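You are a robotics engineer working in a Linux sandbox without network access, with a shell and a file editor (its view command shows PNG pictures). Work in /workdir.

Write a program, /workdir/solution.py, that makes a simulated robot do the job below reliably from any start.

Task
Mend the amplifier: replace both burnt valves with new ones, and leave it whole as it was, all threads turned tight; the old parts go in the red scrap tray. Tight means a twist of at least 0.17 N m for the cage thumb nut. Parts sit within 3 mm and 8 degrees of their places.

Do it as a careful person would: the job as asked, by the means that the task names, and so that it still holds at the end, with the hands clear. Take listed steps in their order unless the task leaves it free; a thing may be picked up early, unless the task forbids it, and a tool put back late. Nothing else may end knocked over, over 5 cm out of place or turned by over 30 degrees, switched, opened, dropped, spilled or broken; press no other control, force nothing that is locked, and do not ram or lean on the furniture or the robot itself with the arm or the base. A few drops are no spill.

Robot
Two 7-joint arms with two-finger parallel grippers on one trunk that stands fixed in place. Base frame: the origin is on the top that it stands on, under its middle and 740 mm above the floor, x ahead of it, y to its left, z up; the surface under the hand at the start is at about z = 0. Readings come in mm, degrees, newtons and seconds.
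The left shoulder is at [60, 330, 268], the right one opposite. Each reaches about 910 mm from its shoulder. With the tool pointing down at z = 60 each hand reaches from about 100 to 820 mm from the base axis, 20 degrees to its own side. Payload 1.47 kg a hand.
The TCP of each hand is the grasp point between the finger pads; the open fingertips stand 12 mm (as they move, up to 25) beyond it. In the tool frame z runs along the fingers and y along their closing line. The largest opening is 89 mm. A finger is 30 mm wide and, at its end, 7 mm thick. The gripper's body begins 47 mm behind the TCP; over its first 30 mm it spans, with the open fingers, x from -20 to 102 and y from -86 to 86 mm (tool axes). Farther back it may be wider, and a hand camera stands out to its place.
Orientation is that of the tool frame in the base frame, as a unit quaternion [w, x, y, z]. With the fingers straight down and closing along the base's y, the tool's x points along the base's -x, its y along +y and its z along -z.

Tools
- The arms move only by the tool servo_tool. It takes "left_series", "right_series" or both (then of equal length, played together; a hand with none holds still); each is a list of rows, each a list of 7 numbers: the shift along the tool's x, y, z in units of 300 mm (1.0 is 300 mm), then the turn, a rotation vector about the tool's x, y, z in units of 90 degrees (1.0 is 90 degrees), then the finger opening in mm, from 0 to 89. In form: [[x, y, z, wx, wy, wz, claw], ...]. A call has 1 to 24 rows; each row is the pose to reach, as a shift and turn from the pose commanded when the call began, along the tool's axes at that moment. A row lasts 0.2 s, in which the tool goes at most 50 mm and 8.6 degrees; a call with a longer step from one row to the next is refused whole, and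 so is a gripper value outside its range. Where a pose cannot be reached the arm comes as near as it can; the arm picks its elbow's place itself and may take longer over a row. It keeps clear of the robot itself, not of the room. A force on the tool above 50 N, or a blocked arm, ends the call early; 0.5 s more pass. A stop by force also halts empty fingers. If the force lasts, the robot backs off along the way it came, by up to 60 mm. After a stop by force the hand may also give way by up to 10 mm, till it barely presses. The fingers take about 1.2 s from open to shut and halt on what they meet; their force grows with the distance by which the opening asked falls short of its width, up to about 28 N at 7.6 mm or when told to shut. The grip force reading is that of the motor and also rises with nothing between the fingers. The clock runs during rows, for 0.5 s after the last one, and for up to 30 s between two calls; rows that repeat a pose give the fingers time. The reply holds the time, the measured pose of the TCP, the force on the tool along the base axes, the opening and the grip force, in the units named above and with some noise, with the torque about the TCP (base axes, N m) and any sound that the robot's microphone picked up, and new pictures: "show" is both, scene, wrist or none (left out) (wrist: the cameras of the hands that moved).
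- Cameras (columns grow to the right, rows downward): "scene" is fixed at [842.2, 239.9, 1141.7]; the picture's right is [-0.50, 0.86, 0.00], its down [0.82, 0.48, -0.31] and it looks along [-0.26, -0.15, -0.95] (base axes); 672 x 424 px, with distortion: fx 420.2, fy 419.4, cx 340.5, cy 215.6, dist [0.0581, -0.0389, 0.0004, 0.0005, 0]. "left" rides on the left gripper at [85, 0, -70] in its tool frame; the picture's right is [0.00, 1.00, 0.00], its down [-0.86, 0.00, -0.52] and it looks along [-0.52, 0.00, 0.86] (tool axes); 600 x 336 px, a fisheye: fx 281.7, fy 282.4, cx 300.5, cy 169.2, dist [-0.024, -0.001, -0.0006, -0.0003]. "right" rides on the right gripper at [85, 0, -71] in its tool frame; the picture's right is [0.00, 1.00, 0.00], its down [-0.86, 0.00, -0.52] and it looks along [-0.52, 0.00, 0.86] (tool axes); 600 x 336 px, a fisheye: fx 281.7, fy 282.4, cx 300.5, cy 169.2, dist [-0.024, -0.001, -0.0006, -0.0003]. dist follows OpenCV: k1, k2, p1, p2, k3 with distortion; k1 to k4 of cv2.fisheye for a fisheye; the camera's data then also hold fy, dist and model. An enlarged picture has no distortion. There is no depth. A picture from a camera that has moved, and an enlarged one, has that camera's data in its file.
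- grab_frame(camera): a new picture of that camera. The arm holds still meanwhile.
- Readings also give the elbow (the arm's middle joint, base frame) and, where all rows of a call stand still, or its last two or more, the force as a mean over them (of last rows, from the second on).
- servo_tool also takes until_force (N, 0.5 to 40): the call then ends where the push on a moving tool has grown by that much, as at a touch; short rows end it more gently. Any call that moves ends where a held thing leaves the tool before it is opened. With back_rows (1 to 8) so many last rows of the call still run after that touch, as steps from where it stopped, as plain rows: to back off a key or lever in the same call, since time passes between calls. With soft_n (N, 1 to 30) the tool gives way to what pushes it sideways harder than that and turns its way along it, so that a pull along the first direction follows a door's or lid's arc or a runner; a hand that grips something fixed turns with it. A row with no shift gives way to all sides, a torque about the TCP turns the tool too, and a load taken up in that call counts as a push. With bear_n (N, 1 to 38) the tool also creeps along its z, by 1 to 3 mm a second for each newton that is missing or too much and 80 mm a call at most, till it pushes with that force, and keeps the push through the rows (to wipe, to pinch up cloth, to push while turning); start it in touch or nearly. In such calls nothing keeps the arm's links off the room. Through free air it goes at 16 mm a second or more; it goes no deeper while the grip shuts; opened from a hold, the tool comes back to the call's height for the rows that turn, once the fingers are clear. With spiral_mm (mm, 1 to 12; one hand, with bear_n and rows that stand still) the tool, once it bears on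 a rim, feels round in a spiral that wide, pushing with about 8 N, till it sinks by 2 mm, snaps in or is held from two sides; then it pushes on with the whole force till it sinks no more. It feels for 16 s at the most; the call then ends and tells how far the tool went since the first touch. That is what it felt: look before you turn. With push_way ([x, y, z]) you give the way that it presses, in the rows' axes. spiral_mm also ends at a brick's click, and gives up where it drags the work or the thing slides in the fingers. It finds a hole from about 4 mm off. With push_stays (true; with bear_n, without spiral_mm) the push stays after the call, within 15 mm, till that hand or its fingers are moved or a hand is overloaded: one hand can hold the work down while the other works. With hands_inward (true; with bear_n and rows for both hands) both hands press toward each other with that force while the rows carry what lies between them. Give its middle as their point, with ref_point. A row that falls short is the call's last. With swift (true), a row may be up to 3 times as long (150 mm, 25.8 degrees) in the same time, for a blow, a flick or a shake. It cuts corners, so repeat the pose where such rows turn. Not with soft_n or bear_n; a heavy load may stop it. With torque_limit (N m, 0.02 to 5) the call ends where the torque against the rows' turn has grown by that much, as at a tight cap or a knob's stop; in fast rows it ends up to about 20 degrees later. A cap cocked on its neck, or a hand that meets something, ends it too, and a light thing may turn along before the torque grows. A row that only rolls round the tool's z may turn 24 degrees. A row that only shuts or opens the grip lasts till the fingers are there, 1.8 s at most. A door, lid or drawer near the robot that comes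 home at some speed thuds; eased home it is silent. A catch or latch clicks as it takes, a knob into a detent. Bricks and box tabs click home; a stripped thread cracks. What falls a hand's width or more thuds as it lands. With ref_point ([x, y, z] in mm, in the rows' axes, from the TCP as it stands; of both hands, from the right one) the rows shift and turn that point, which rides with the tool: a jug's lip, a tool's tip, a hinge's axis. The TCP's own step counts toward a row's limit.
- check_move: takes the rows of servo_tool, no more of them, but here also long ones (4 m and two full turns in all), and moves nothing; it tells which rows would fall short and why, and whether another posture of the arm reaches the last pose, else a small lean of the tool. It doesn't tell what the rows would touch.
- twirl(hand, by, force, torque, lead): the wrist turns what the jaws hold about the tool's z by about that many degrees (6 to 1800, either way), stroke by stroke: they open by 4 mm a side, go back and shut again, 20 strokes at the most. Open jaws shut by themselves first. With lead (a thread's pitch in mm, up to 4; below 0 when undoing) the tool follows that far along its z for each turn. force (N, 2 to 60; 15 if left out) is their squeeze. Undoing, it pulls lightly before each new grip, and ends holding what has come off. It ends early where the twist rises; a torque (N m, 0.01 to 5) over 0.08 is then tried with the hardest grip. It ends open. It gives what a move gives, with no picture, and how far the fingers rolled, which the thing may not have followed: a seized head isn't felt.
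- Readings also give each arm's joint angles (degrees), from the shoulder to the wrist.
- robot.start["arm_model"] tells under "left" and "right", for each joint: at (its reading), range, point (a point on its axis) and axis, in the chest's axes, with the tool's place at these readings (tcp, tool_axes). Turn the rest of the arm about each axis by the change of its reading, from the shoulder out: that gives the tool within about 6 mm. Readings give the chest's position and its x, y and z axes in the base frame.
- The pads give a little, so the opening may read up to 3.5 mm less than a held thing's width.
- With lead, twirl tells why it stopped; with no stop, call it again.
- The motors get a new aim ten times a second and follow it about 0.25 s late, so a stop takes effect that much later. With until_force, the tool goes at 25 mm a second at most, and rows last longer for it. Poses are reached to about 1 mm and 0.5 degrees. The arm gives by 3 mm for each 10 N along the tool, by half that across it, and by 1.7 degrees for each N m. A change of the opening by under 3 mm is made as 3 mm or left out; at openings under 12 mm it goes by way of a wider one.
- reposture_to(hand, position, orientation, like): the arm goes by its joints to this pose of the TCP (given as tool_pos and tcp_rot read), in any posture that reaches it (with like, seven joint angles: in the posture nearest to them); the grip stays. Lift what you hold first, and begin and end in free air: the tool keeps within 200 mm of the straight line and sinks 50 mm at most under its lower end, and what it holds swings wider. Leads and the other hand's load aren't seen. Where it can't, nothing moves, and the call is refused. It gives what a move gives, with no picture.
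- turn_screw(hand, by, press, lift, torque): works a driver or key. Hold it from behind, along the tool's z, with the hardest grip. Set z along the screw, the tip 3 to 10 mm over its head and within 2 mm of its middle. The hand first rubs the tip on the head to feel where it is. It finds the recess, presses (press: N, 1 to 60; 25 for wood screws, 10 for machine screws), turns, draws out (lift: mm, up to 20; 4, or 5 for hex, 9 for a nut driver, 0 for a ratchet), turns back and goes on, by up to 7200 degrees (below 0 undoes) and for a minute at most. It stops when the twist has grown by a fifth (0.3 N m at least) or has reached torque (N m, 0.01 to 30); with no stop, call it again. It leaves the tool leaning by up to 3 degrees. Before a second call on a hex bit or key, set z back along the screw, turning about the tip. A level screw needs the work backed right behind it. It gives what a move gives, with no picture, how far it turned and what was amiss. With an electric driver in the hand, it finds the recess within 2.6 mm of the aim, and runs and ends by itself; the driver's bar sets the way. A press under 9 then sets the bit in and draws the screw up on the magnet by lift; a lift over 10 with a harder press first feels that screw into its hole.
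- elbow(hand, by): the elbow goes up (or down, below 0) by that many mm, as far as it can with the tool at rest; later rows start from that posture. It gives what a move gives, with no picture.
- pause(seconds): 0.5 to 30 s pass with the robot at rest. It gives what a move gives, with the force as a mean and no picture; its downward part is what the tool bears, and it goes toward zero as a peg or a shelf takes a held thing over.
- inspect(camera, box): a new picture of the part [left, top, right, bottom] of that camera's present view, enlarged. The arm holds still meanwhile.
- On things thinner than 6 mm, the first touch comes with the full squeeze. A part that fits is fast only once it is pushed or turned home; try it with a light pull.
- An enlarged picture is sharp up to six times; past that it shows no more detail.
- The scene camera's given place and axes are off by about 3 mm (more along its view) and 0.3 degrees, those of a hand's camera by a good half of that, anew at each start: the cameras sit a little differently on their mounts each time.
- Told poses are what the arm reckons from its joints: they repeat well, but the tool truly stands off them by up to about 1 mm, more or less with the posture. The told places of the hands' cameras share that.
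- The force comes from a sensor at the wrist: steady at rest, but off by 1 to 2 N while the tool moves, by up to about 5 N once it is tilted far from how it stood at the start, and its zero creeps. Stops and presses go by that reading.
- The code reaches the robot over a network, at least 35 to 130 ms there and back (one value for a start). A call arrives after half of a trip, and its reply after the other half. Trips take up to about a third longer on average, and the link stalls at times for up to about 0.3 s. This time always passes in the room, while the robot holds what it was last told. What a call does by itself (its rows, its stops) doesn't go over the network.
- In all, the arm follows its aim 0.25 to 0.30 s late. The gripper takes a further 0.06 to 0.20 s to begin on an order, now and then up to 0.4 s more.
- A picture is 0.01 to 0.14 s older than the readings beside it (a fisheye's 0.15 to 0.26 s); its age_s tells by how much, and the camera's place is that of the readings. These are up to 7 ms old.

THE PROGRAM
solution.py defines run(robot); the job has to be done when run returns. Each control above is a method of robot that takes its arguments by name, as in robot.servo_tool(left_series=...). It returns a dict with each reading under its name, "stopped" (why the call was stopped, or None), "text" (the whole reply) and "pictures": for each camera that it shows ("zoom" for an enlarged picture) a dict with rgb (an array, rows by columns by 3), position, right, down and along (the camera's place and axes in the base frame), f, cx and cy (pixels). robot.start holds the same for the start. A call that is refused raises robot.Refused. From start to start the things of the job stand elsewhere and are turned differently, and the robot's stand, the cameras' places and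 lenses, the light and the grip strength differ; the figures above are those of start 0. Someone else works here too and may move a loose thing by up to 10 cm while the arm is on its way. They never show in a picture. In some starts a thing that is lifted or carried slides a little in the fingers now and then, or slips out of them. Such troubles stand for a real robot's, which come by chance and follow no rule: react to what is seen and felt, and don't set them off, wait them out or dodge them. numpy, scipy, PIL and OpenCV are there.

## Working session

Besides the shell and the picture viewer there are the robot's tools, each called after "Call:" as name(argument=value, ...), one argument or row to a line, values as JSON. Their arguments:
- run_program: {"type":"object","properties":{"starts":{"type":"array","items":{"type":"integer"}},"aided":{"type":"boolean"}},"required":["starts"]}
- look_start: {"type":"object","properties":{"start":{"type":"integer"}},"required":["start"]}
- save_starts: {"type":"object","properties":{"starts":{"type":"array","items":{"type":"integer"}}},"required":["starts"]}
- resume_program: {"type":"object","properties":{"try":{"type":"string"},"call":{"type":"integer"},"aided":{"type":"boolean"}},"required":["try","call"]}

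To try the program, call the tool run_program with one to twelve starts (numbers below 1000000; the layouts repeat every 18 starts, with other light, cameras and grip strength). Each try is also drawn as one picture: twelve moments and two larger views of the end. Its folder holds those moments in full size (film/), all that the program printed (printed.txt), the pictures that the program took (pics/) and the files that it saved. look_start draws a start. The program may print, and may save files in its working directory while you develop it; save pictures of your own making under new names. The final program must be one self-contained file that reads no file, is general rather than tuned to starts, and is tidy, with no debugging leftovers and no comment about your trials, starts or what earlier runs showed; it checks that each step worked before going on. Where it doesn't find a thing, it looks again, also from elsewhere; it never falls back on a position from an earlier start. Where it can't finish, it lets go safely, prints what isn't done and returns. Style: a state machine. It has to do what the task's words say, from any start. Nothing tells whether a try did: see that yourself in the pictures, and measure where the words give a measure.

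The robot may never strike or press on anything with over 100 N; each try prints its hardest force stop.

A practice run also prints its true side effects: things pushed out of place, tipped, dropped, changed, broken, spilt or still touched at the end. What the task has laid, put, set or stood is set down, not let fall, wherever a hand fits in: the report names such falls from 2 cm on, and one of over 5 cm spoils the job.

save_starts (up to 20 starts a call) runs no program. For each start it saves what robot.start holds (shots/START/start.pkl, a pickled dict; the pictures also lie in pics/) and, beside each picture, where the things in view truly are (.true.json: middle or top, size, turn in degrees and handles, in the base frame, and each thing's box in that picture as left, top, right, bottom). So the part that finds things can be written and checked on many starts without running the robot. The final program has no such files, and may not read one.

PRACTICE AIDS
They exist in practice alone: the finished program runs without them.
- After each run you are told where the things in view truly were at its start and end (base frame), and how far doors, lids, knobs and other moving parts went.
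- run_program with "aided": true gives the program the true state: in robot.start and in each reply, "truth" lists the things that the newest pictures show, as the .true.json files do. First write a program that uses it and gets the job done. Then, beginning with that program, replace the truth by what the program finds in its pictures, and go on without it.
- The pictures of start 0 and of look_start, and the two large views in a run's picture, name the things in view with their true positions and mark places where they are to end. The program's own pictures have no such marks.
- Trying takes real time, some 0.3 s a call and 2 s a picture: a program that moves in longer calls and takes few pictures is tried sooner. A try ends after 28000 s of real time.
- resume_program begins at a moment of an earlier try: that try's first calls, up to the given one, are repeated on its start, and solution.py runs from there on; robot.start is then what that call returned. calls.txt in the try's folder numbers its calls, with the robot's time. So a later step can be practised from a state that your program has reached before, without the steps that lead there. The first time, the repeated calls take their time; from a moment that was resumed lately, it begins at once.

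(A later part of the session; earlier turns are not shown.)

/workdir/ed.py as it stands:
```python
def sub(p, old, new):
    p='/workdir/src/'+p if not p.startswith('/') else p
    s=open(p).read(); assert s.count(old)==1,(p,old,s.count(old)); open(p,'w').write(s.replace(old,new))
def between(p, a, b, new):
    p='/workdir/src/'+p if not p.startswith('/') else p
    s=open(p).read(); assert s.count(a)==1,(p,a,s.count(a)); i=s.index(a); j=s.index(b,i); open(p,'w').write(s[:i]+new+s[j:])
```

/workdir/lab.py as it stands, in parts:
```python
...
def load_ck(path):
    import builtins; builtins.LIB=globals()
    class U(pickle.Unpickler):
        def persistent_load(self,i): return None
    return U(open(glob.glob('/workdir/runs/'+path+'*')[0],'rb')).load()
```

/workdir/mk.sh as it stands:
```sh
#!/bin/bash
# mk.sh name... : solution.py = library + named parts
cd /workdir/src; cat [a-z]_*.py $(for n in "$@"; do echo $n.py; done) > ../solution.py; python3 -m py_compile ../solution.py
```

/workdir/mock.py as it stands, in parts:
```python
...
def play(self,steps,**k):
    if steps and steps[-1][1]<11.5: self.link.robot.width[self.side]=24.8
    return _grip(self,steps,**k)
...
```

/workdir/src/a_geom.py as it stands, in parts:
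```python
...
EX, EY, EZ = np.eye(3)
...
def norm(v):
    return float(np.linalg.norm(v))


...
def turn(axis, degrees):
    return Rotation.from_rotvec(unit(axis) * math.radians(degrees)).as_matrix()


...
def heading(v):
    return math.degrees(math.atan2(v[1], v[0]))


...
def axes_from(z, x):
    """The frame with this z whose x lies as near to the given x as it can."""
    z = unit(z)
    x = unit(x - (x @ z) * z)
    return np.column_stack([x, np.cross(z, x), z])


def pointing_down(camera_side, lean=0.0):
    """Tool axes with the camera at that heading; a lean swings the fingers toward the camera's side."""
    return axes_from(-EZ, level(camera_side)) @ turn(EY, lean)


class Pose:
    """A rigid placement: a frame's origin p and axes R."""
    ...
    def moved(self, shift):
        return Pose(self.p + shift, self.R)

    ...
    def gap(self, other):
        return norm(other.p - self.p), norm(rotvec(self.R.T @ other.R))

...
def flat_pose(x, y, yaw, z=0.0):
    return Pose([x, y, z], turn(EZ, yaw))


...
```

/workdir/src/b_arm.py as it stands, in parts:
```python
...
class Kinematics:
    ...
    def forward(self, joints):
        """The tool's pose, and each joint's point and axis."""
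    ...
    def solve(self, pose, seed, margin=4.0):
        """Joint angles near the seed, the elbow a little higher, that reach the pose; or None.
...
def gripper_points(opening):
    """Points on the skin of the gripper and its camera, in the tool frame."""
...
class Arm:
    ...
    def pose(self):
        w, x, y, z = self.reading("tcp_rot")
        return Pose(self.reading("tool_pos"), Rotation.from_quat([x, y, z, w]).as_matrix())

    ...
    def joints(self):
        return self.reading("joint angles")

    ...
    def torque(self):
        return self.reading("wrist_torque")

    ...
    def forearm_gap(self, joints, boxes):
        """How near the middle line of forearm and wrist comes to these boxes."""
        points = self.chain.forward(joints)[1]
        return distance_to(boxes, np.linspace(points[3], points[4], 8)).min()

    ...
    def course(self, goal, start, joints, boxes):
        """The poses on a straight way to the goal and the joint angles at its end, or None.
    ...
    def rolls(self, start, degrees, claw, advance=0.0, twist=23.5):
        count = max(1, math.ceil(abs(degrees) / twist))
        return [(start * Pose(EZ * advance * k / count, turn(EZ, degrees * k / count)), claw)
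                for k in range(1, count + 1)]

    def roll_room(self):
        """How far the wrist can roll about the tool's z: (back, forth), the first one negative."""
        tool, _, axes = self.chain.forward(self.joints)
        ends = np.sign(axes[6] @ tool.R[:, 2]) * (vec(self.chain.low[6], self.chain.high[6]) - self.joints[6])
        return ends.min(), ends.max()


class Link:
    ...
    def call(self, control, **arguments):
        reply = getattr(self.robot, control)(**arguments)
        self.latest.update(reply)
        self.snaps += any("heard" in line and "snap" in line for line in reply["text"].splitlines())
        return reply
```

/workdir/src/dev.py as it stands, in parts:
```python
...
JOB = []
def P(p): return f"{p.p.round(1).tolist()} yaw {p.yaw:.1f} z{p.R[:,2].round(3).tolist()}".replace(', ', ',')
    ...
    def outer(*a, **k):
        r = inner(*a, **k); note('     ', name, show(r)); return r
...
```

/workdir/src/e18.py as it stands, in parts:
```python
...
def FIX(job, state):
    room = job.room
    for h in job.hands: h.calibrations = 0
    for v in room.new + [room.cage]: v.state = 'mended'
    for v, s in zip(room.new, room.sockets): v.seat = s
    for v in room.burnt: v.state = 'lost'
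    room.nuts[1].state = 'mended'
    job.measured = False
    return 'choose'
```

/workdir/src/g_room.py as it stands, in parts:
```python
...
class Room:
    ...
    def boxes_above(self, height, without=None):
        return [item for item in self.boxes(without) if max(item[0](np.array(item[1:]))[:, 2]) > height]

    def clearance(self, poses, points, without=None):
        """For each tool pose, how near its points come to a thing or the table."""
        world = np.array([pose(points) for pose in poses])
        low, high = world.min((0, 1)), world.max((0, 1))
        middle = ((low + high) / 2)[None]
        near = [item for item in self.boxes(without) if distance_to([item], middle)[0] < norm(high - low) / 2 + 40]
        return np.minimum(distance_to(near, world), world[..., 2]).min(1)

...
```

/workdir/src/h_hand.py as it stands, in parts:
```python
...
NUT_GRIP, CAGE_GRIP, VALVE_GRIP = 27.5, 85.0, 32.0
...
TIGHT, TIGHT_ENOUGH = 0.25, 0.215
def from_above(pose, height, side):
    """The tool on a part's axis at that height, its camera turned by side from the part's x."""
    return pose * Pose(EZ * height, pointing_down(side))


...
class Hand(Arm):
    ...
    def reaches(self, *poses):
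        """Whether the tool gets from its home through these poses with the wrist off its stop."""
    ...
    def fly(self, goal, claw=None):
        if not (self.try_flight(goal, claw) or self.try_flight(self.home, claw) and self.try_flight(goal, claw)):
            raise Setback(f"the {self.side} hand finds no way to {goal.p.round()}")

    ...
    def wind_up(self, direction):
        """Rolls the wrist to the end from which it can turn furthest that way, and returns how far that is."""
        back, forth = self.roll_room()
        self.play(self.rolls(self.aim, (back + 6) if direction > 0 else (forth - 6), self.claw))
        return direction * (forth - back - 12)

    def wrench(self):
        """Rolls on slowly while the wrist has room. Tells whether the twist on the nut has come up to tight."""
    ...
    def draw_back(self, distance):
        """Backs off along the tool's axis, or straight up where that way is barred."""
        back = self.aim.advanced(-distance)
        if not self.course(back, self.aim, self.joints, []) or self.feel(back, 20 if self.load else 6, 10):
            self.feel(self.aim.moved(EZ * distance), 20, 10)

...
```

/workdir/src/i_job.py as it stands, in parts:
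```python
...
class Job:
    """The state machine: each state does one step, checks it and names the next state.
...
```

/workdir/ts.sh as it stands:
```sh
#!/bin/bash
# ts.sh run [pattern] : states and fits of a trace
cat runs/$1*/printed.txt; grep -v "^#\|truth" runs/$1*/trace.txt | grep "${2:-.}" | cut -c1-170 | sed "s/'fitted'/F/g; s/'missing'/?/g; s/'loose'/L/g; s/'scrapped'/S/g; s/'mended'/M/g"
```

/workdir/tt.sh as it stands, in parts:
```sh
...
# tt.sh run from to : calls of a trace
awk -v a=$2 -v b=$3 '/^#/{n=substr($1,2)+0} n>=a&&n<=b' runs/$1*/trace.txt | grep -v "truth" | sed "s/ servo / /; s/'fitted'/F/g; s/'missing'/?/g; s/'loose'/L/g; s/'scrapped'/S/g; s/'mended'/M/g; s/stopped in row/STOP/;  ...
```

```bash
cd /workdir; cat > /tmp/e.py <<'EOF'
from ed import *
between('h_hand.py', '    def wrench(self):', '    def draw_back(self, distance):', '''    def wrench(self):
        """Rolls on slowly while the wrist has room. Tells whether the nut bears a tight twist, or twice halts one."""
        halts = 0
        for _ in range(6):
            start, twist, room = self.aim, -self.torque[2], self.roll_room()[1] - 8
            if twist >= TIGHT_ENOUGH or halts == 2 or room < 15:
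                break
            stopped = self.play(self.rolls(start, min(room, 70), self.claw, twist=5),
                                torque_limit=float(np.clip(TIGHT - twist, 0.12, 0.28)))
            halts += bool(stopped) and start.gap(self.aim)[1] < 10
        return halts == 2 or -self.torque[2] >= TIGHT_ENOUGH

''')
EOF
python3 /tmp/e.py; for s in 114 117 118; do echo "--- $s"; grep -B2 "leant" runs/029_start$s/trace.txt | grep -v "truth\|fit " | sed "s/ servo / /; s/'fitted'/F/g; s/'missing'/?/g; s/'loose'/L/g; s/'scrapped'/S/g; s/'mended'/M/g; s/ T\[[^]]*\]//; s/hardest press of base, trunk or arm so far/hard/" | cut -c1-190; done; grep -n -A8 "def leaflet_boxes" src/f_things.py; grep -n "LEAFLET" src/*.py | head
```

```text
--- 114
#168 t=333.4 (5r) l[10] [543.3,-254.7,174.2] F[-0.2,-0.7,1.7] op 88.9/0.2 j[54,42,-4,110]
#169 t=333.4 (2r) inspe left
#170 t=336.0 (4r) l[10] [571.6,-244.7,187.0] F[0.2,-0.6,0.9] op 88.9/0.1 j[42,59,18,-10] the left upper arm leant on something, up to 52 N hard: 50 N stops so far: 1 stopped in row 10 (left 
--
== recover (call 170) real 852s [L, ?, F, F, F, ?, ?]
#171 t=337.1 (2r) l[2] [571.2,-245.3,188.7] F[-0.1,-0.4,1.0] op 88.9/0.1 j[42,59,18,-10] the left upper arm leant on something, up to 21 N hard: 50 N stops so far: 1
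#172 t=338.1 (2r) r[2] [420.0,-379.4,359.8] F[0.9,-0.2,0.2] op 88.9/0.1 j[19,-24,-21,0] the left upper arm leant on something, up to 21 N hard: 50 N stops so far: 1
== survey (call 172) real 857s [L, ?, F, F, F, ?, ?]
#173 t=342.2 (7r) l[17] [419.9,380.2,360.3] F[0.0,-0.3,0.1] op 88.9/0.0 j[-3,-22,-4,-6] the left upper arm leant on something, up to 20 N hard: 50 N stops so far: 1
--- 117
#96 t=234.2 (2r) inspe left
#97 t=245.1 (26r) l[22] [703.0,409.9,96.4] F[0.0,-0.2,-0.4] op 28.8/28.4 j[57,72,-69,79] the left upper arm leant on something, up to 57 N hard: 56 N stops so far: 1 stopped in row 21 (left 
--
#141 t=322.9 (14r) l[20] [732.8,407.1,75.3] F[0.0,0.0,-0.1] op 28.8/28.1 j[171,-70,-138,126] hard: 56 N stops so far: 1
#142 t=323.9 (3r) l[2] [732.8,407.0,61.3] F[-0.2,0.1,-0.2] op 28.8/28.0 j[171,-72,-138,127] hard: 56 N stops so far: 1
#143 t=325.5 (4r) l[6] [733.2,407.4,48.3] F[0.1,-0.1,0.4] op 28.8/28.0 j[171,-73,-138,128] until_force=2.5 the left upper arm leant on something, up to 13 N hard: 56 N stops so far: 1 stoppe
#144 t=326.8 (3r) l[1] [733.2,407.4,48.3] F[-0.2,-0.1,0.2] op 42.4/0.0 j[171,-73,-138,128] hard: 56 N stops so far: 1
#145 t=329.2 (5r) l[5] [730.5,367.6,69.3] F[0.0,-0.1,-0.2] op 42.4/0.0 j[175,-73,-136,127] until_force=6 the left upper arm leant on something, up to 6 N hard: 56 N stops so far: 1
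--- 118
#515 t=902.0 (1r) inspe left
#516 t=904.7 (5r) l[9] [570.5,-201.2,188.5] F[-0.5,-0.4,-0.2] op 88.9/0.0 j[-105,-62,117,91] the left upper arm leant on something, up to 5 N
68:def leaflet_boxes(pose):
69-    board = pose * Pose((0, -96, 0), turn(EX, -27.2))
70-    return [box(board, both(215), (-8, 60), (0, 305)), box(pose, both(215), (-100, 100), (0, 10))]
71-
72-
73-def amplifier_outline(caged):
74-    rows = [oblong_edge(-180, 180, -75, 75, DECK, 0, 12), oblong_edge(-75, 75, -68, -47, DECK, 1),
75-            oblong_edge(109, 169, 9, 39, TRANSFORMER_TOP), oblong_edge(-169, -109, 9, 39, TRANSFORMER_TOP)]
76-    if caged:
src/f_things.py:31:LEAFLET_PATTERN = [(on_leaflet((-42, 80), (43, 72), (85, 72), (181, 72), (-20, 50), (15, 50), (131, 44),
src/g_room.py:83:        self.leaflet = Plan(views, (300, 0), (220, 450), 6.0).locate(LEAFLET_PATTERN, np.arange(40, 140, 3))[0][1]
```

View /workdir/runs/029_start117/film.png

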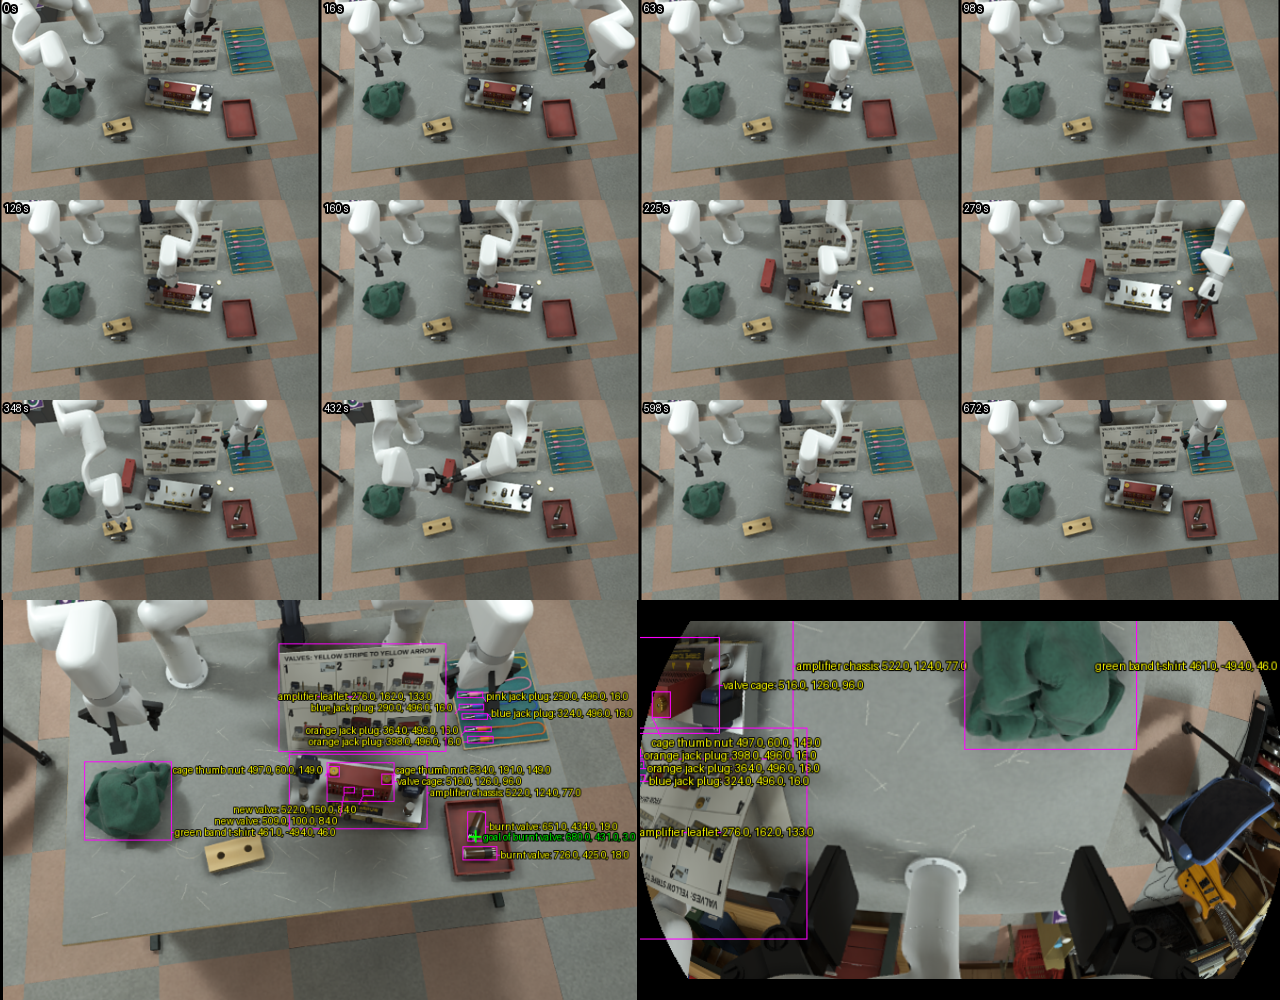

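```bash
cd /workdir; cat lab.py | head -60; sed -n 20,40p src/f_things.py; grep -l "inner\|capsule" t*.py
```

```text
import glob,pickle,sys,json,time,os
def use(*names):
    g=globals()
    for n in names: exec(compile(open(f'/workdir/src/{n}.py').read(),n,'exec'),g)
use(*[os.path.basename(f)[:-3] for f in sorted(glob.glob('/workdir/src/[a-z]_*.py'))])
MODEL=pickle.load(open('/workdir/shots/0/start.pkl','rb'))['arm_model']
def rundir(run): return sorted(glob.glob(f'/workdir/runs/{run}*'))[0]
def rec(run,n): return pickle.load(open(rundir(run)+f'/p{n:03d}.pkl','rb'))
def pics(run): return sorted(int(os.path.basename(f)[1:-4]) for f in glob.glob(rundir(run)+'/p[0-9]*.pkl'))
class Fake:
    def __init__(s,state): s.start=dict(state); s.start.setdefault('arm_model',MODEL)
def arms_of(state):
    link=Link(Fake(state)); return {h:Arm(link,h) for h in HANDS}
def mkview(pic,cam,state):
    arms=arms_of(state); own=arms.get(cam)
    v=View(pic,own.pose if own else None,[b for a in arms.values() for b in a.shape(with_camera=a is not own)]); v.cam=cam
    return v
GREY={}
def view(run,n):
    d=rec(run,n); v=mkview(d['pic'],d['camera'],d['state'])
    if run not in GREY:
        try: GREY[run]={c:w.grey for c,w in start(run)[1].items()}
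        except Exception: GREY[run]={c:np.full(3,130.) for c in ('scene','left','right')}
    v.grey=GREY[run][d['camera']]; return v
def truth(run,n): return rec(run,n)['state'].get('truth',[])
def ortho(v,A,z,xr,yr,res=0.25,tick=10):
    xs=np.arange(xr[0],xr[1],res); ys=np.arange(yr[1],yr[0],-res)
    X,Y=np.meshgrid(xs,ys); P=A(np.stack([X,Y,np.full_like(X,z)],-1))
    im=sample(v.rgb,v.project(P))[:,:,::-1].copy()
    for x in range(int(math.ceil(xr[0]/tick))*tick,int(xr[1]),tick):
        u=int((x-xr[0])/res); cv2.line(im,(u,0),(u,6),(0,255,0),1)
        if x%(2*tick)==0: cv2.putText(im,str(x),(u-10,18),0,.35,(0,255,0),1)
    for y in range(int(math.ceil(yr[0]/tick))*tick,int(yr[1]),tick):
        u=int((yr[1]-y)/res); cv2.line(im,(0,u),(6,u),(0,255,0),1)
        if y%(2*tick)==0: cv2.putText(im,str(y),(8,u+4),0,.35,(0,255,0),1)
    return im
def grid(out,ims,cols,scale=1):
    rows=[]
    if scale!=1: ims=[cv2.resize(i,None,fx=scale,fy=scale,interpolation=cv2.INTER_AREA if scale<1 else cv2.INTER_CUBIC) for i in ims]
    for k in range(0,len(ims),cols):
        r=ims[k:k+cols]; h=max(i.shape[0] for i in r)
        rows.append(np.hstack([cv2.copyMakeBorder(i,0,h-i.shape[0]+2,0,2,0) for i in r]))
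    w=max(r.shape[1] for r in rows)
    cv2.imwrite(out,np.vstack([cv2.copyMakeBorder(r,0,0,0,w-r.shape[1],0) for r in rows]))
def dots(v,P,im=None,col=(0,255,0),r=14):
    im=v.rgb[:,:,::-1].copy() if im is None else im
    for u in v.project(P):
        if np.all(np.abs(u)<5000): cv2.circle(im,(int(round(u[0]*16)),int(round(u[1]*16))),r,col,-1,cv2.LINE_AA,4)
    return im
def draw(v,outline,pose,im=None,col=(0,255,0),screens=()):
    P=pose(outline(pose.inverse()(v.pose.p))[:,:3])
    return dots(v,P[~hidden_by(list(screens)+v.screens,v.pose.p,P)],im,col)
def wire(v,boxes,im=None,col=(0,255,255)):
    im=v.rgb[:,:,::-1].copy() if im is None else im
    for pose,lo,hi in boxes:
        for ax in range(3):
            o=[k for k in range(3) if k!=ax]
            for a in (lo,hi):
                for b in (lo,hi):
                    P=np.zeros((12,3)); P[:,ax]=np.linspace(lo[ax],hi[ax],12); P[:,o[0]]=a[o[0]]; P[:,o[1]]=b[o[1]]
AMPLIFIER_PATTERN = [(spots(both(116, 139, 162), (15, 33), TRANSFORMER_TOP), "dark", 2),
                     (spots(both(0, 20, 40, 60, 70), (-62, -52), DECK), "pale", -1),
                     (spots(both(26), [-36], DECK), "yellow", 0.3),
                     (spots(both(100, 115), (-65, -50, -35), DECK), "pale", 0.5),
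                     (spots(both(139), (-28, 76), TRANSFORMER_TOP) + spots(both(186), (15, 33), TRANSFORMER_TOP)
                      + spots(both(0, 40), (45, 65), DECK), "dark", -1)]
TRAY_PATTERN = [(spots(both(0, 30, 64), both(0, 45, 89), 15), "red", 1),
                (spots(both(88), both(0, 40, 80), 15) + spots(both(0, 28, 56), both(113), 15), "red", -1)]
BLOCK_PATTERN = [(spots(both(0, 18, 50, 69), both(29), BLOCK_HEIGHT) + spots(both(0, 66), [0], BLOCK_HEIGHT), "wood", 1),
                 (spots(both(0, 30, 60), both(45), BLOCK_HEIGHT) + spots(both(85), both(0, 22), BLOCK_HEIGHT),
                  "wood", -1)]
LEAFLET_PATTERN = [(on_leaflet((-42, 80), (43, 72), (85, 72), (181, 72), (-20, 50), (15, 50), (131, 44),
                               (-182, 190), (-90, 180)), "dark", 1),
                   (on_leaflet((-12, 80), (10, 80), (122, 62), (144, 62), (134, 198)), "red", 1),
                   (on_leaflet(*((x, z) for x in (-138, -40, 0, 40, 100, 165) for z in (16, 110)), (63, 72), (-65, 72)),
                    "pale", 1)]


def nut_pattern(floor):
    top = floor + NUT_HEIGHT
    return [(ring(8, 8, top), "yellow", 1), (ring(24, 12, top), "yellow", -1)]
```

```bash
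cd /workdir; cat > t39.py <<'EOF'
from lab import *
import re
rows=[]
for d in sorted(glob.glob('runs/02[5-9]_*')):
    run=os.path.basename(d)
    if not os.path.exists(d+'/trace.txt') or not glob.glob(d+'/ck_*measure*'): continue
    try: job,_=load_ck(run+'/'+os.path.basename(sorted(glob.glob(d+'/ck_*measure*'))[0])[:-4])
    except Exception as e: print(run,e); continue
    L=job.room.leaflet
    n=int(run.split('start')[1])%18
    t=[x for x in start(n)[2] if 'leaflet' in x['name']]
    print(run,L.p.round(),round(L.yaw),t and (t[0]['centre'],t[0]['yaw']),end=' ')
    if t: L=flat_pose(*t[0]['centre'][:2],t[0]['yaw'])
    board=L*Pose((0,-96,0),turn(EX,-27.2)); edge=board(np.array([(x,0,297) for x in np.linspace(-210,210,85)]))
    out=[]
    for line in open(d+'/trace.txt'):
        m=re.match(r'#(\d+).* ([lr])\[\d+\] .* j\[(-?\d+),(-?\d+),(-?\d+),',line)
        if not m: continue
        h=job.left if m[2]=='l' else job.right
        j=np.array([float(m[3]),float(m[4]),float(m[5]),90,0,90,0]); _,P,A=h.chain.forward(j)
        along=A[2]*np.sign(A[2]@(P[3]-P[0])); side=A[1]
        res=[]
        for off in (0,70,-70):
            seg=P[0]+np.outer(np.linspace(0,130 if off else 293,30),along)+off*side
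            res.append(np.linalg.norm(seg[:,None]-edge,axis=-1).min())
        out.append((int(m[1]),m[2],j[:3].astype(int).tolist(),np.round(res).astype(int).tolist(),re.findall(r'up to (\d+) N',line)))
    print('min', [min((o[3][k] for o in out if o[1]==s),default=0) for s in 'lr' for k in range(3)])
    for o in out:
        if o[4]: print('    LEANT',o)
    for k in range(3): print('    free',k,min((o for o in out if not o[4]),key=lambda o:o[3][k]))
EOF
python3 t39.py | cut -c1-150 | grep -v "free" | head -70
```

```text
025_start106 [228.  48.   0.] 100 ([234.0, 44.0, 133.0], 101.0) min [95, 97, 63, 227, 168, 251]
    LEANT (196, 'l', [-21, 20, 8], [128, 194, 72], ['4'])
025_start90 [258. 144.   0.] 79 ([263.0, 140.0, 133.0], 81.0) min [140, 150, 123, 218, 182, 270]
025_start92 [210. -18.   0.] 91 ([213.0, -21.0, 133.0], 93.0) min [130, 153, 109, 115, 111, 144]
025_start98 [168.   6.   0.] 91 ([167.0, 6.0, 133.0], 91.0) min [110, 157, 61, 125, 86, 126]
028_start98 [168.   6.   0.] 88 ([167.0, 6.0, 133.0], 91.0) min [126, 164, 61, 144, 81, 198]
    LEANT (94, 'l', [-8, 54, 55], [127, 195, 61], ['15'])
    LEANT (97, 'l', [-11, 51, 56], [128, 197, 62], ['4'])
029_start108 [264. 144.   0.] 79 ([263.0, 140.0, 133.0], 81.0) min [136, 126, 125, 224, 182, 269]
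029_start109 [276.  24.   0.] 94 ([281.0, 25.0, 133.0], 95.0) min [148, 123, 137, 161, 137, 212]
029_start110 [210. -18.   0.] 91 ([213.0, -21.0, 133.0], 93.0) min [146, 149, 119, 112, 114, 143]
029_start111 [210. -18.   0.] 85 ([217.0, -18.0, 133.0], 86.0) min [164, 181, 132, 132, 103, 162]
029_start112 [276. -72.   0.] 91 ([281.0, -77.0, 133.0], 92.0) min [132, 149, 182, 113, 133, 122]
029_start113 [234. 114.   0.] 91 ([236.0, 110.0, 133.0], 92.0) min [71, 38, 118, 199, 187, 237]
029_start114 [210.  36.   0.] 103 ([221.0, 31.0, 133.0], 105.0) min [74, 102, 57, 166, 182, 182]
    LEANT (170, 'l', [42, 59, 18], [74, 123, 76], ['52'])
    LEANT (171, 'l', [42, 59, 18], [74, 123, 76], ['21'])
    LEANT (172, 'r', [19, -24, -21], [230, 216, 264], ['21'])
    LEANT (173, 'l', [-3, -22, -4], [127, 191, 74], ['20'])
029_start115 [222.  90.   0.] 91 ([226.0, 91.0, 133.0], 92.0) min [97, 91, 88, 228, 173, 266]
029_start116 [168.   6.   0.] 91 ([167.0, 6.0, 133.0], 91.0) min [115, 169, 62, 127, 86, 165]
029_start117 [270. 168.   0.] 85 ([269.0, 163.0, 133.0], 87.0) min [56, 59, 83, 229, 211, 270]
    LEANT (97, 'l', [57, 72, -69], [89, 65, 167], ['57'])
    LEANT (143, 'l', [171, -73, -138], [57, 59, 91], ['13'])
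    LEANT (145, 'l', [175, -73, -136], [56, 61, 83], ['6'])
029_start118 [228. 126.   0.] 91 ([231.0, 126.0, 133.0], 93.0) min [70, 50, 49, 265, 208, 314]
    LEANT (516, 'l', [-105, -62, 117], [113, 177, 50], ['5'])
029_start119 [216.  24.   0.] 73 ([222.0, 22.0, 133.0], 75.0) min [163, 205, 137, 157, 113, 205]
```

```bash
cd /workdir; cat > t40.py <<'EOF'
from lab import *
import re
for d in sorted(glob.glob('runs/029_*'))+['runs/025_start106']:
    run=os.path.basename(d)
    job,_=load_ck(run+'/'+os.path.basename(sorted(glob.glob(d+'/ck_*measure*'))[0])[:-4])
    n=int(run.split('start')[1])%18
    t=[x for x in start(n)[2] if 'leaflet' in x['name']]
    L=flat_pose(*t[0]['centre'][:2],t[0]['yaw'])
    board=L*Pose((0,-96,0),turn(EX,-27.2)); edge=board(np.array([(x,0,297) for x in np.linspace(-210,210,85)]))
    state=''; last=None; flips=0
    print(run,'corner dist', [round(np.linalg.norm(edge-h.chain.shoulder,axis=1).min()) for h in job.hands])
    for line in open(d+'/trace.txt'):
        if line.startswith('=='): state=line.split()[1]
        m=re.match(r'#(\d+).* ([lr])\[\d+\] (\[[^]]*\]).* j\[(-?\d+),(-?\d+),(-?\d+),',line)
        if not m: continue
        h=job.left if m[2]=='l' else job.right
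        j=np.array([float(m[4]),float(m[5]),float(m[6]),90,0,90,0]); _,P,A=h.chain.forward(j)
        along=A[2]*np.sign(A[2]@(P[3]-P[0]))
        g=np.linalg.norm((P[0]+np.outer(np.linspace(0,293,30),along))[:,None]-edge,axis=-1).min()
        if g<105 and last!=(state,round(g/10)): print('   ',m[1],state,m[2],m[3],j[:3],round(g)); last=(state,round(g/10))
EOF
python3 t40.py | cut -c1-150 | head -70
```

```text
029_start108 corner dist [191, 299]
029_start109 corner dist [191, 245]
029_start110 corner dist [176, 158]
029_start111 corner dist [189, 147]
029_start112 corner dist [264, 193]
029_start113 corner dist [130, 270]
    110 pull_valve l [554.8,44.5,114.9] [ 164.  -41. -123.] 105
    217 plug l [553.8,42.6,120.5] [ 164.  -41. -123.] 105
    231 fit_cage l [564.6,66.0,259.9] [154. -51. -93.] 99
    234 fit_cage l [564.5,66.1,155.8] [152. -57. -98.] 94
    240 fit_cage l [564.5,65.4,188.7] [152. -55. -97.] 96
    257 screw_down l [591.4,130.7,175.6] [143. -66. -88.] 97
    296 screw_down l [535.3,7.0,176.2] [158. -72. -84.] 71
    314 screw_down l [535.0,6.8,170.9] [158. -56. -98.] 90
029_start114 corner dist [127, 230]
    54 undo_nut l [588.7,-3.5,170.7] [ 68.  45. -53.] 94
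    66 undo_nut l [588.6,-2.7,179.3] [ 68.  44. -53.] 95
    94 search_near l [651.0,140.8,168.7] [ 45.  38. -38.] 103
    146 search_table l [628.7,37.8,218.8] [ 45.  38. -28.] 103
    150 search_table l [640.0,4.4,218.3] [ 44.  46. -27.] 93
    164 search_table l [579.3,-219.4,187.8] [47. 54.  0.] 80
    166 search_table l [581.4,-181.1,180.7] [32. 46. 21.] 99
    170 search_table l [571.6,-244.7,187.0] [42. 59. 18.] 74
    171 recover l [571.2,-245.3,188.7] [42. 59. 18.] 74
029_start115 corner dist [123, 249]
    42 park l [639.0,184.3,56.7] [ 2. 38. 15.] 101
    49 undo_nut l [584.8,33.9,215.1] [-8. 37. 53.] 104
    246 fetch_part l [638.8,186.0,77.9] [ 31.  36. -20.] 104
029_start116 corner dist [131, 144]
029_start117 corner dist [178, 326]
    97 scrap l [703.0,409.9,96.4] [ 57.  72. -69.] 89
    98 recover l [703.0,410.1,96.5] [ 57.  72. -69.] 89
    141 scrap l [732.8,407.1,75.3] [ 171.  -70. -138.] 66
    142 scrap l [732.8,407.0,61.3] [ 171.  -72. -138.] 60
029_start118 corner dist [120, 283]
    489 search_table l [572.6,-199.4,191.9] [30. 50. 29.] 88
    492 search_table l [570.9,-160.4,181.6] [12. 50. 52.] 82
    494 search_table l [537.4,-237.6,175.2] [30. 41. 27.] 100
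    496 search_table l [565.6,-226.7,180.7] [28. 60. 46.] 70
    546 search_near l [516.9,-2.3,219.1] [-13.  34.  64.] 103
    601 search_table l [539.6,17.6,219.8] [-21.  47.  78.] 90
    605 search_table l [526.7,73.2,312.5] [-32.  39.  88.] 103
029_start119 corner dist [202, 174]
025_start106 corner dist [129, 237]
    45 undo_nut l [616.8,-0.8,214.3] [36. 38. -8.] 105
    51 undo_nut l [617.8,0.4,171.2] [ 56.  46. -42.] 95
    57 undo_nut l [617.6,0.4,174.2] [ 57.  46. -42.] 95
    59 undo_nut l [618.5,-0.0,174.8] [ 56.  46. -42.] 95
    61 undo_nut l [617.6,0.4,175.6] [ 56.  45. -40.] 97
    65 park l [617.1,-1.1,199.7] [ 42.  39. -18.] 103
```

```bash
cd /workdir; grep -h -B1 -A1 " elbow " runs/029_start11[3-7]/trace.txt | grep -v "truth\|^==\|fit \|inspe" | sed "s/ servo / /; s/ T\[[^]]*\]//; s/ F\[[^]]*\]//; s/hardest press of base, trunk or arm so far/hard/; s/ op [0-9./]*//" | cut -c1-210 | head -50
```

```text
#68 t=179.9 (3r) elbow l[0] [536.6,6.3,199.4] j[63,26,-35,162] left hand out of reach, approached as far as the arm can: row 1
--
#82 t=205.2 (3r) elbow l[0] [563.9,66.3,252.6] j[171,-24,-134,-75] left hand out of reach, approached as far as the arm can: row 1
--
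#96 t=229.2 (3r) elbow l[0] [575.2,91.2,248.1] j[167,-25,-133,-78] left hand out of reach, approached as far as the arm can: row 1
--
#115 t=265.0 (3r) elbow l[0] [553.5,43.9,247.7] j[173,-25,-133,-72] left hand out of reach, approached as far as the arm can: row 1
--
#126 t=286.4 (5r) l[7] [420.1,380.0,359.7] j[136,25,-153,-19]
#127 t=287.4 (2r) elbow l[0] [420.2,380.4,358.9] j[150,23,-163,-15] left hand out of reach, approached as far as the arm can: row 1
#128 t=289.7 (4r) r[8] [577.8,-191.6,309.0] j[23,12,-9,-86]
--
#68 t=182.1 (4r) elbow l[0] [588.7,-2.1,198.9] j[49,34,-23,168] left hand out of reach, approached as far as the arm can: row 1
--
#253 t=456.9 (2r) elbow l[0] [579.5,64.7,252.9] j[-3,26,40,-44] left hand out of reach, approached as far as the arm can: row 1 hard: 50 N stops so far: 1
--
#267 t=481.6 (3r) elbow l[0] [575.9,90.2,247.6] j[15,19,12,-55] left hand out of reach, approached as far as the arm can: row 1 hard: 50 N stops so far: 1
--
#2 t=5.9 (6r) r[12] [419.8,-380.3,359.8] j[45,-31,-39,11]
#3 t=7.2 (3r) elbow r[0] [420.1,-380.1,359.8] j[20,-24,-22,1] right hand out of reach, approached as far as the arm can: row 1
#4 t=9.2 (3r) r[7] [581.1,-303.5,386.6] j[16,11,-16,91]
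--
#100 t=250.2 (8r) l[12] [420.3,380.1,359.4] j[126,28,-146,-24] hard: 56 N stops so far: 1
#101 t=251.3 (2r) elbow l[0] [420.5,379.9,359.7] j[136,26,-153,-19] left hand out of reach, approached as far as the arm can: row 1 hard: 56 N stops so far: 1
#102 t=253.4 (5r) r[7] [580.9,-303.8,387.1] j[14,11,-13,92] hard: 56 N stops so far: 1
--
#110 t=264.3 (8r) elbow l[0] [600.0,483.4,385.8] j[136,-25,-137,84] left hand out of reach, approached as far as the arm can: row 1 hard: 56 N stops so far: 1
--
#137 t=313.5 (3r) elbow l[0] [508.9,100.5,249.3] j[150,-11,-118,-71] left hand out of reach, approached as far as the arm can: row 1 hard: 56 N stops so far: 1
--
#148 t=337.1 (6r) l[9] [420.0,380.1,360.3] j[81,-55,-51,34] hard: 56 N stops so far: 1
#149 t=339.0 (3r) elbow l[0] [420.2,380.2,360.0] j[9,-22,-14,-3] left hand out of reach, approached as far as the arm can: row 1 hard: 56 N stops so far: 1
#150 t=341.5 (4r) r[9] [641.9,-186.9,310.6] j[23,27,-14,-89] hard: 56 N stops so far: 1
```

```bash
cd /workdir; cat > src/e19.py <<'EOF'
def run(robot):
    job = Job(robot); JOB[:] = [job]; h = job.left
    def swivel():
        p = h.chain.forward(h.joints)[1]; return heading(axes_from(p[5]-p[0], EZ).T @ (p[3]-p[0]))
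    def show(t): print(t, h.joints.round().tolist(), 'sw %.0f' % swivel(), h.pose.p.round(1).tolist(), 't', h.link.latest['time_s'])
    def rep(pose, like, t):
        x, y, z, w = Rotation.from_matrix(pose.R).as_quat()
        try:
            r = h.link.call('reposture_to', hand='left', position=[float(v) for v in pose.p], orientation=[float(v) for v in (w, x, y, z)], like=[float(v) for v in like])
            print('   ', [l for l in r['text'].split('\n') if l and not l.startswith(('left_', 'right_', 'chest', 'time_s', 'left joints', 'right joints', 'truth'))]); h.aim = pose
        except robot.Refused as e: print('refused', e)
        show(t)
    nominal = lambda pose: h.chain.solve(pose, [0, -20, 0, 90, 0, 100, 0])
    h.fly(h.home, 89); show('home')
    rep(h.home, nominal(h.home), 'nominal')
    f = nominal(h.home); f[:3] = 160, 22, -165
    rep(h.home, f, 'flipped')
    rep(h.home, nominal(h.home), 'back')
    rep(h.home, f, 'flipped')
    out = h.home.moved((100, 0, 0)); h.fly(out); show('out')
    rep(out, nominal(out), 'back at out')
    far = Pose((590, 100, 300), pointing_down(-20)); h.fly(far); show('far')
    h.wind_up(1); show('wound')
    h.link.call('elbow', hand='left', by=200); show('elbow')
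    h.play(h.rolls(h.aim, 330, h.claw)); show('rolled')
    h.link.call('elbow', hand='left', by=200); show('elbow')
    h.link.call('elbow', hand='left', by=200); show('elbow')
    h.link.call('elbow', hand='left', by=10); show('elbow10')
    j = h.joints; j[0] += j[2]; j[2] = 0
    rep(h.aim, h.chain.solve(h.aim, j), 'up')
    h.play(h.rolls(h.aim, -165, h.claw)); show('half back')
    h.play(h.rolls(h.aim, -165, h.claw)); show('back')
    h.play(h.rolls(h.aim, 165, h.claw)); show('half')
EOF
./mk.sh dev e19
```

```text
(no output)
```

Call:
run_program(
  starts=[4],
  aided=true,
)

```text
start 4: the program ran to its end; ended at 42 s after 18 calls; force stops 0; side effects: none; picture: runs/030_start4/film.png
truly, at the start (base frame, mm): amplifier chassis middle [502.0, 38.0, 77.0], turned 85.0 degrees; valve cage middle [495.0, 39.0, 96.0], turned 85.0 degrees; new valve middle [685.0, -267.0, 15.0], turned 175.0 degrees; new valve middle [624.0, -250.0, 54.0], turned 87.0 degrees; cage thumb nut middle [489.0, -29.0, 149.0], turned 85.0 degrees; cage thumb nut middle [502.0, 107.0, 149.0], turned 85.0 degrees; burnt valve middle [493.0, 13.0, 84.0], turned 85.0 degrees; burnt valve middle [498.0, 65.0, 84.0], turned 85.0 degrees; red scrap tray top [609.0, 380.0, 3.0], turned 96.0 degrees; amplifier leaflet middle [281.0, -77.0, 133.0], turned 92.0 degrees; blue jack plug middle [324.0, 396.0, 16.0], turned 178.0 degrees; orange jack plug middle [364.0, 396.0, 16.0], turned 0.0 degrees; blue jack plug middle [290.0, 396.0, 16.0], turned 1.0 degrees; orange jack plug middle [398.0, 396.0, 16.0], turned 1.0 degrees; pink jack plug middle [250.0, 396.0, 16.0], turned 178.0 degrees; pink jack plug middle [216.0, 396.0, 16.0], turned 1.0 degrees
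truly, at the end (base frame, mm): amplifier chassis middle [502.0, 38.0, 77.0], turned 85.0 degrees; valve cage middle [495.0, 39.0, 96.0], turned 85.0 degrees; new valve middle [685.0, -267.0, 15.0], turned 175.0 degrees; new valve middle [624.0, -250.0, 54.0], turned 87.0 degrees; cage thumb nut middle [489.0, -29.0, 149.0], turned 85.0 degrees; cage thumb nut middle [502.0, 107.0, 149.0], turned 85.0 degrees; burnt valve middle [493.0, 13.0, 84.0], turned 85.0 degrees; burnt valve middle [498.0, 65.0, 84.0], turned 85.0 degrees; red scrap tray top [609.0, 380.0, 3.0], turned 96.0 degrees; amplifier leaflet middle [281.0, -77.0, 133.0], turned 92.0 degrees; red scrap tray middle [609.0, 380.0, 15.0], turned 96.0 degrees
home [3.0, -22.0, -8.0, 117.0, -3.0, 85.0, -5.0] sw -5 [420.3, 379.8, 360.3] t 2.9
    []
nominal [-1.0, -22.0, -6.0, 117.0, -2.0, 85.0, -6.0] sw -3 [419.8, 379.7, 360.4] t 3.9
    []
flipped [150.0, 23.0, -163.0, 117.0, 7.0, 85.0, -14.0] sw 10 [420.0, 379.9, 360.0] t 8.1
    []
back [-2.0, -22.0, -5.0, 117.0, -2.0, 85.0, -6.0] sw -3 [419.7, 380.3, 359.6] t 12.2
    []
flipped [150.0, 23.0, -163.0, 117.0, 7.0, 86.0, -14.0] sw 11 [419.4, 380.2, 359.9] t 16.5
out [137.0, 3.0, -144.0, 98.0, 2.0, 84.0, -8.0] sw 3 [520.0, 380.4, 360.1] t 18.1
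    []
back at out [4.0, -3.0, -10.0, 98.0, -0.0, 84.0, -6.0] sw -1 [519.8, 380.6, 360.1] t 21.7
far [15.0, 21.0, 10.0, 79.0, -4.0, 81.0, 6.0] sw -4 [589.9, 99.4, 299.3] t 24.2
wound [31.0, 20.0, -10.0, 79.0, 3.0, 81.0, 165.0] sw 4 [589.9, 99.9, 300.1] t 26.2
elbow [31.0, 20.0, -10.0, 79.0, 3.0, 81.0, 164.0] sw 4 [589.9, 99.7, 300.0] t 27.2
rolled [-1.0, 23.0, 32.0, 79.0, -12.0, 82.0, -156.0] sw -14 [589.4, 99.7, 299.6] t 30.9
elbow [-1.0, 23.0, 32.0, 79.0, -12.0, 82.0, -156.0] sw -14 [589.4, 99.6, 299.8] t 31.8
elbow [-1.0, 23.0, 32.0, 79.0, -12.0, 82.0, -156.0] sw -14 [589.6, 99.7, 299.8] t 32.8
elbow10 [-1.0, 23.0, 32.0, 79.0, -12.0, 82.0, -156.0] sw -14 [589.6, 99.7, 299.8] t 33.7
    []
up [22.0, 21.0, 1.0, 78.0, -0.0, 81.0, -164.0] sw -0 [590.0, 100.2, 299.8] t 35.2
half back [38.0, 21.0, -19.0, 79.0, 7.0, 81.0, -2.0] sw 8 [590.4, 99.8, 299.9] t 37.5
back [55.0, 25.0, -42.0, 79.0, 17.0, 82.0, 157.0] sw 19 [589.9, 100.6, 299.9] t 39.7
half [38.0, 21.0, -19.0, 78.0, 7.0, 81.0, -3.0] sw 8 [590.1, 99.5, 300.4] t 42.0
```

```bash
cd /workdir; grep -n "def load_ck" -A14 lab.py; cat > t41.py <<'EOF'
from lab import *
job,st=load_ck('029_start118/ck_235_fetch_part')
hand,room,part=job.left,job.room,job.part
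pose=part.pose; print(pose.p,pose.yaw,room.leaflet.p,room.leaflet.yaw, hand.joints, hand.aim.p)
for gape in (72,61):
  for side in (0,180):
    tool=from_above(pose,CAGE_GRIP,side); on=from_above(room.amplifier*part.seat,CAGE_GRIP+115,side)
    print(gape,side,room.clearance([tool.moved(EZ*7),tool.moved(EZ*50)],gripper_points(gape),part),hand.reaches(tool),hand.reaches(on), hand.reaches(tool.moved(EZ*90),tool))
    c=hand.course(tool,hand.home,hand.course(hand.home,hand.aim,hand.joints,[])[1],[]); print(c and c[1].round(), c and hand.forearm_gap(c[1],room.boxes_above(105)))
EOF
python3 t41.py; ./ts.sh 029_start118 "== park\|== lift_cage\|fit s.* cage" | cut -c1-170
```

```text
76:def load_ck(path):
77-    import builtins; builtins.LIB=globals()
78-    class U(pickle.Unpickler):
79-        def persistent_load(self,i): return None
80-    return U(open(glob.glob('/workdir/runs/'+path+'*')[0],'rb')).load()
[ 326.26315936 -162.83044012    0.        ] -179.88373820588652 [228. 126.   0.] 91.0 [ 150.2  -14.3 -118.6  114.1  -15.8   59.3   72.8] [504.13997638 101.07501426 190.88649041]
72 0 [31.17663348 44.04076311] False True False
None None
72 180 [31.17663348 44.04076311] False True False
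[104.  38. -50. 104.  35.  55.  39.] 87.56333746811168
61 0 [34.4681053  47.31460252] False True False
None None
61 180 [34.4681053  47.31460252] False True False
[104.  38. -50. 104.  35.  55.  39.] 87.56333746811168
fetch_part: the cage lies where the hand cannot take it
fetch_part: the cage lies where the hand cannot take it
fetch_part: the cage lies where the hand cannot take it
fetch_part: the cage lies where the hand cannot take it
fit_nut: the thumb nut has slipped out of the left hand
search_table: the thumb nut is not found
search_table: the thumb nut is not found
== park (call 40) real 273s ['held', F, F, F, F, ?, ?]
== park (call 67) real 518s [L, 'held', F, F, F, ?, ?]
== lift_cage (call 73) real 550s [L, L, F, F, F, ?, ?]
     fit sight cage_outline sup 0.85 seen 1.00 moved [0.2, -0.4, 0.0] 0.3deg -> [496.6,79.4,50.0] yaw 68.8 z[0.0,-0.0,1.0]
== park (call 80) real 581s [L, L, 'held', F, F, ?, ?]
     fit see_load cage_outline sup 0.77 seen 0.88 moved [-0.5, -0.3, -1.4] 0.6deg -> [495.9,79.2,166.7] yaw 68.9 z[0.004,0.01,1.0]
     fit see_loose cage_outline sup 0.96 seen 1.00 moved [-0.2, 5.2, 0.0] 0.0deg -> [326.1,-161.7,0.0] yaw -0.0 z[0.0,0.0,1.0]
     fit see_loose cage_outline sup 0.90 seen 1.00 moved [0.4, 4.1, -0.0] 0.0deg -> [326.4,-161.6,-0.0] yaw 0.0 z[0.0,-0.0,1.0]
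     fit see_loose cage_outline sup 0.94 seen 1.00 moved [-0.7, 7.9, 0.0] 0.0deg -> [325.7,-161.7,0.0] yaw 0.0 z[0.0,-0.0,1.0]
     fit see_loose cage_outline sup 0.95 seen 1.00 moved [-3.4, 4.2, -0.0] 0.0deg -> [326.4,-161.4,-0.0] yaw -0.0 z[0.0,-0.0,1.0]
     fit sight cage_outline sup 1.00 seen 1.00 moved [-0.3, 0.3, 0.0] 0.1deg -> [326.0,-161.2,-0.0] yaw -0.1 z[0.0,0.0,1.0]
     fit see_load cage_outline sup 0.65 seen 0.88 moved [-0.2, 0.6, -0.2] 0.2deg -> [497.9,80.0,171.0] yaw 68.5 z[-0.008,0.005,1.0]
     fit sight cage_outline sup 0.75 seen 1.00 moved [0.9, 0.3, -0.2] 0.0deg -> [497.4,80.1,49.8] yaw 68.2 z[0.0,0.0,1.0]
```

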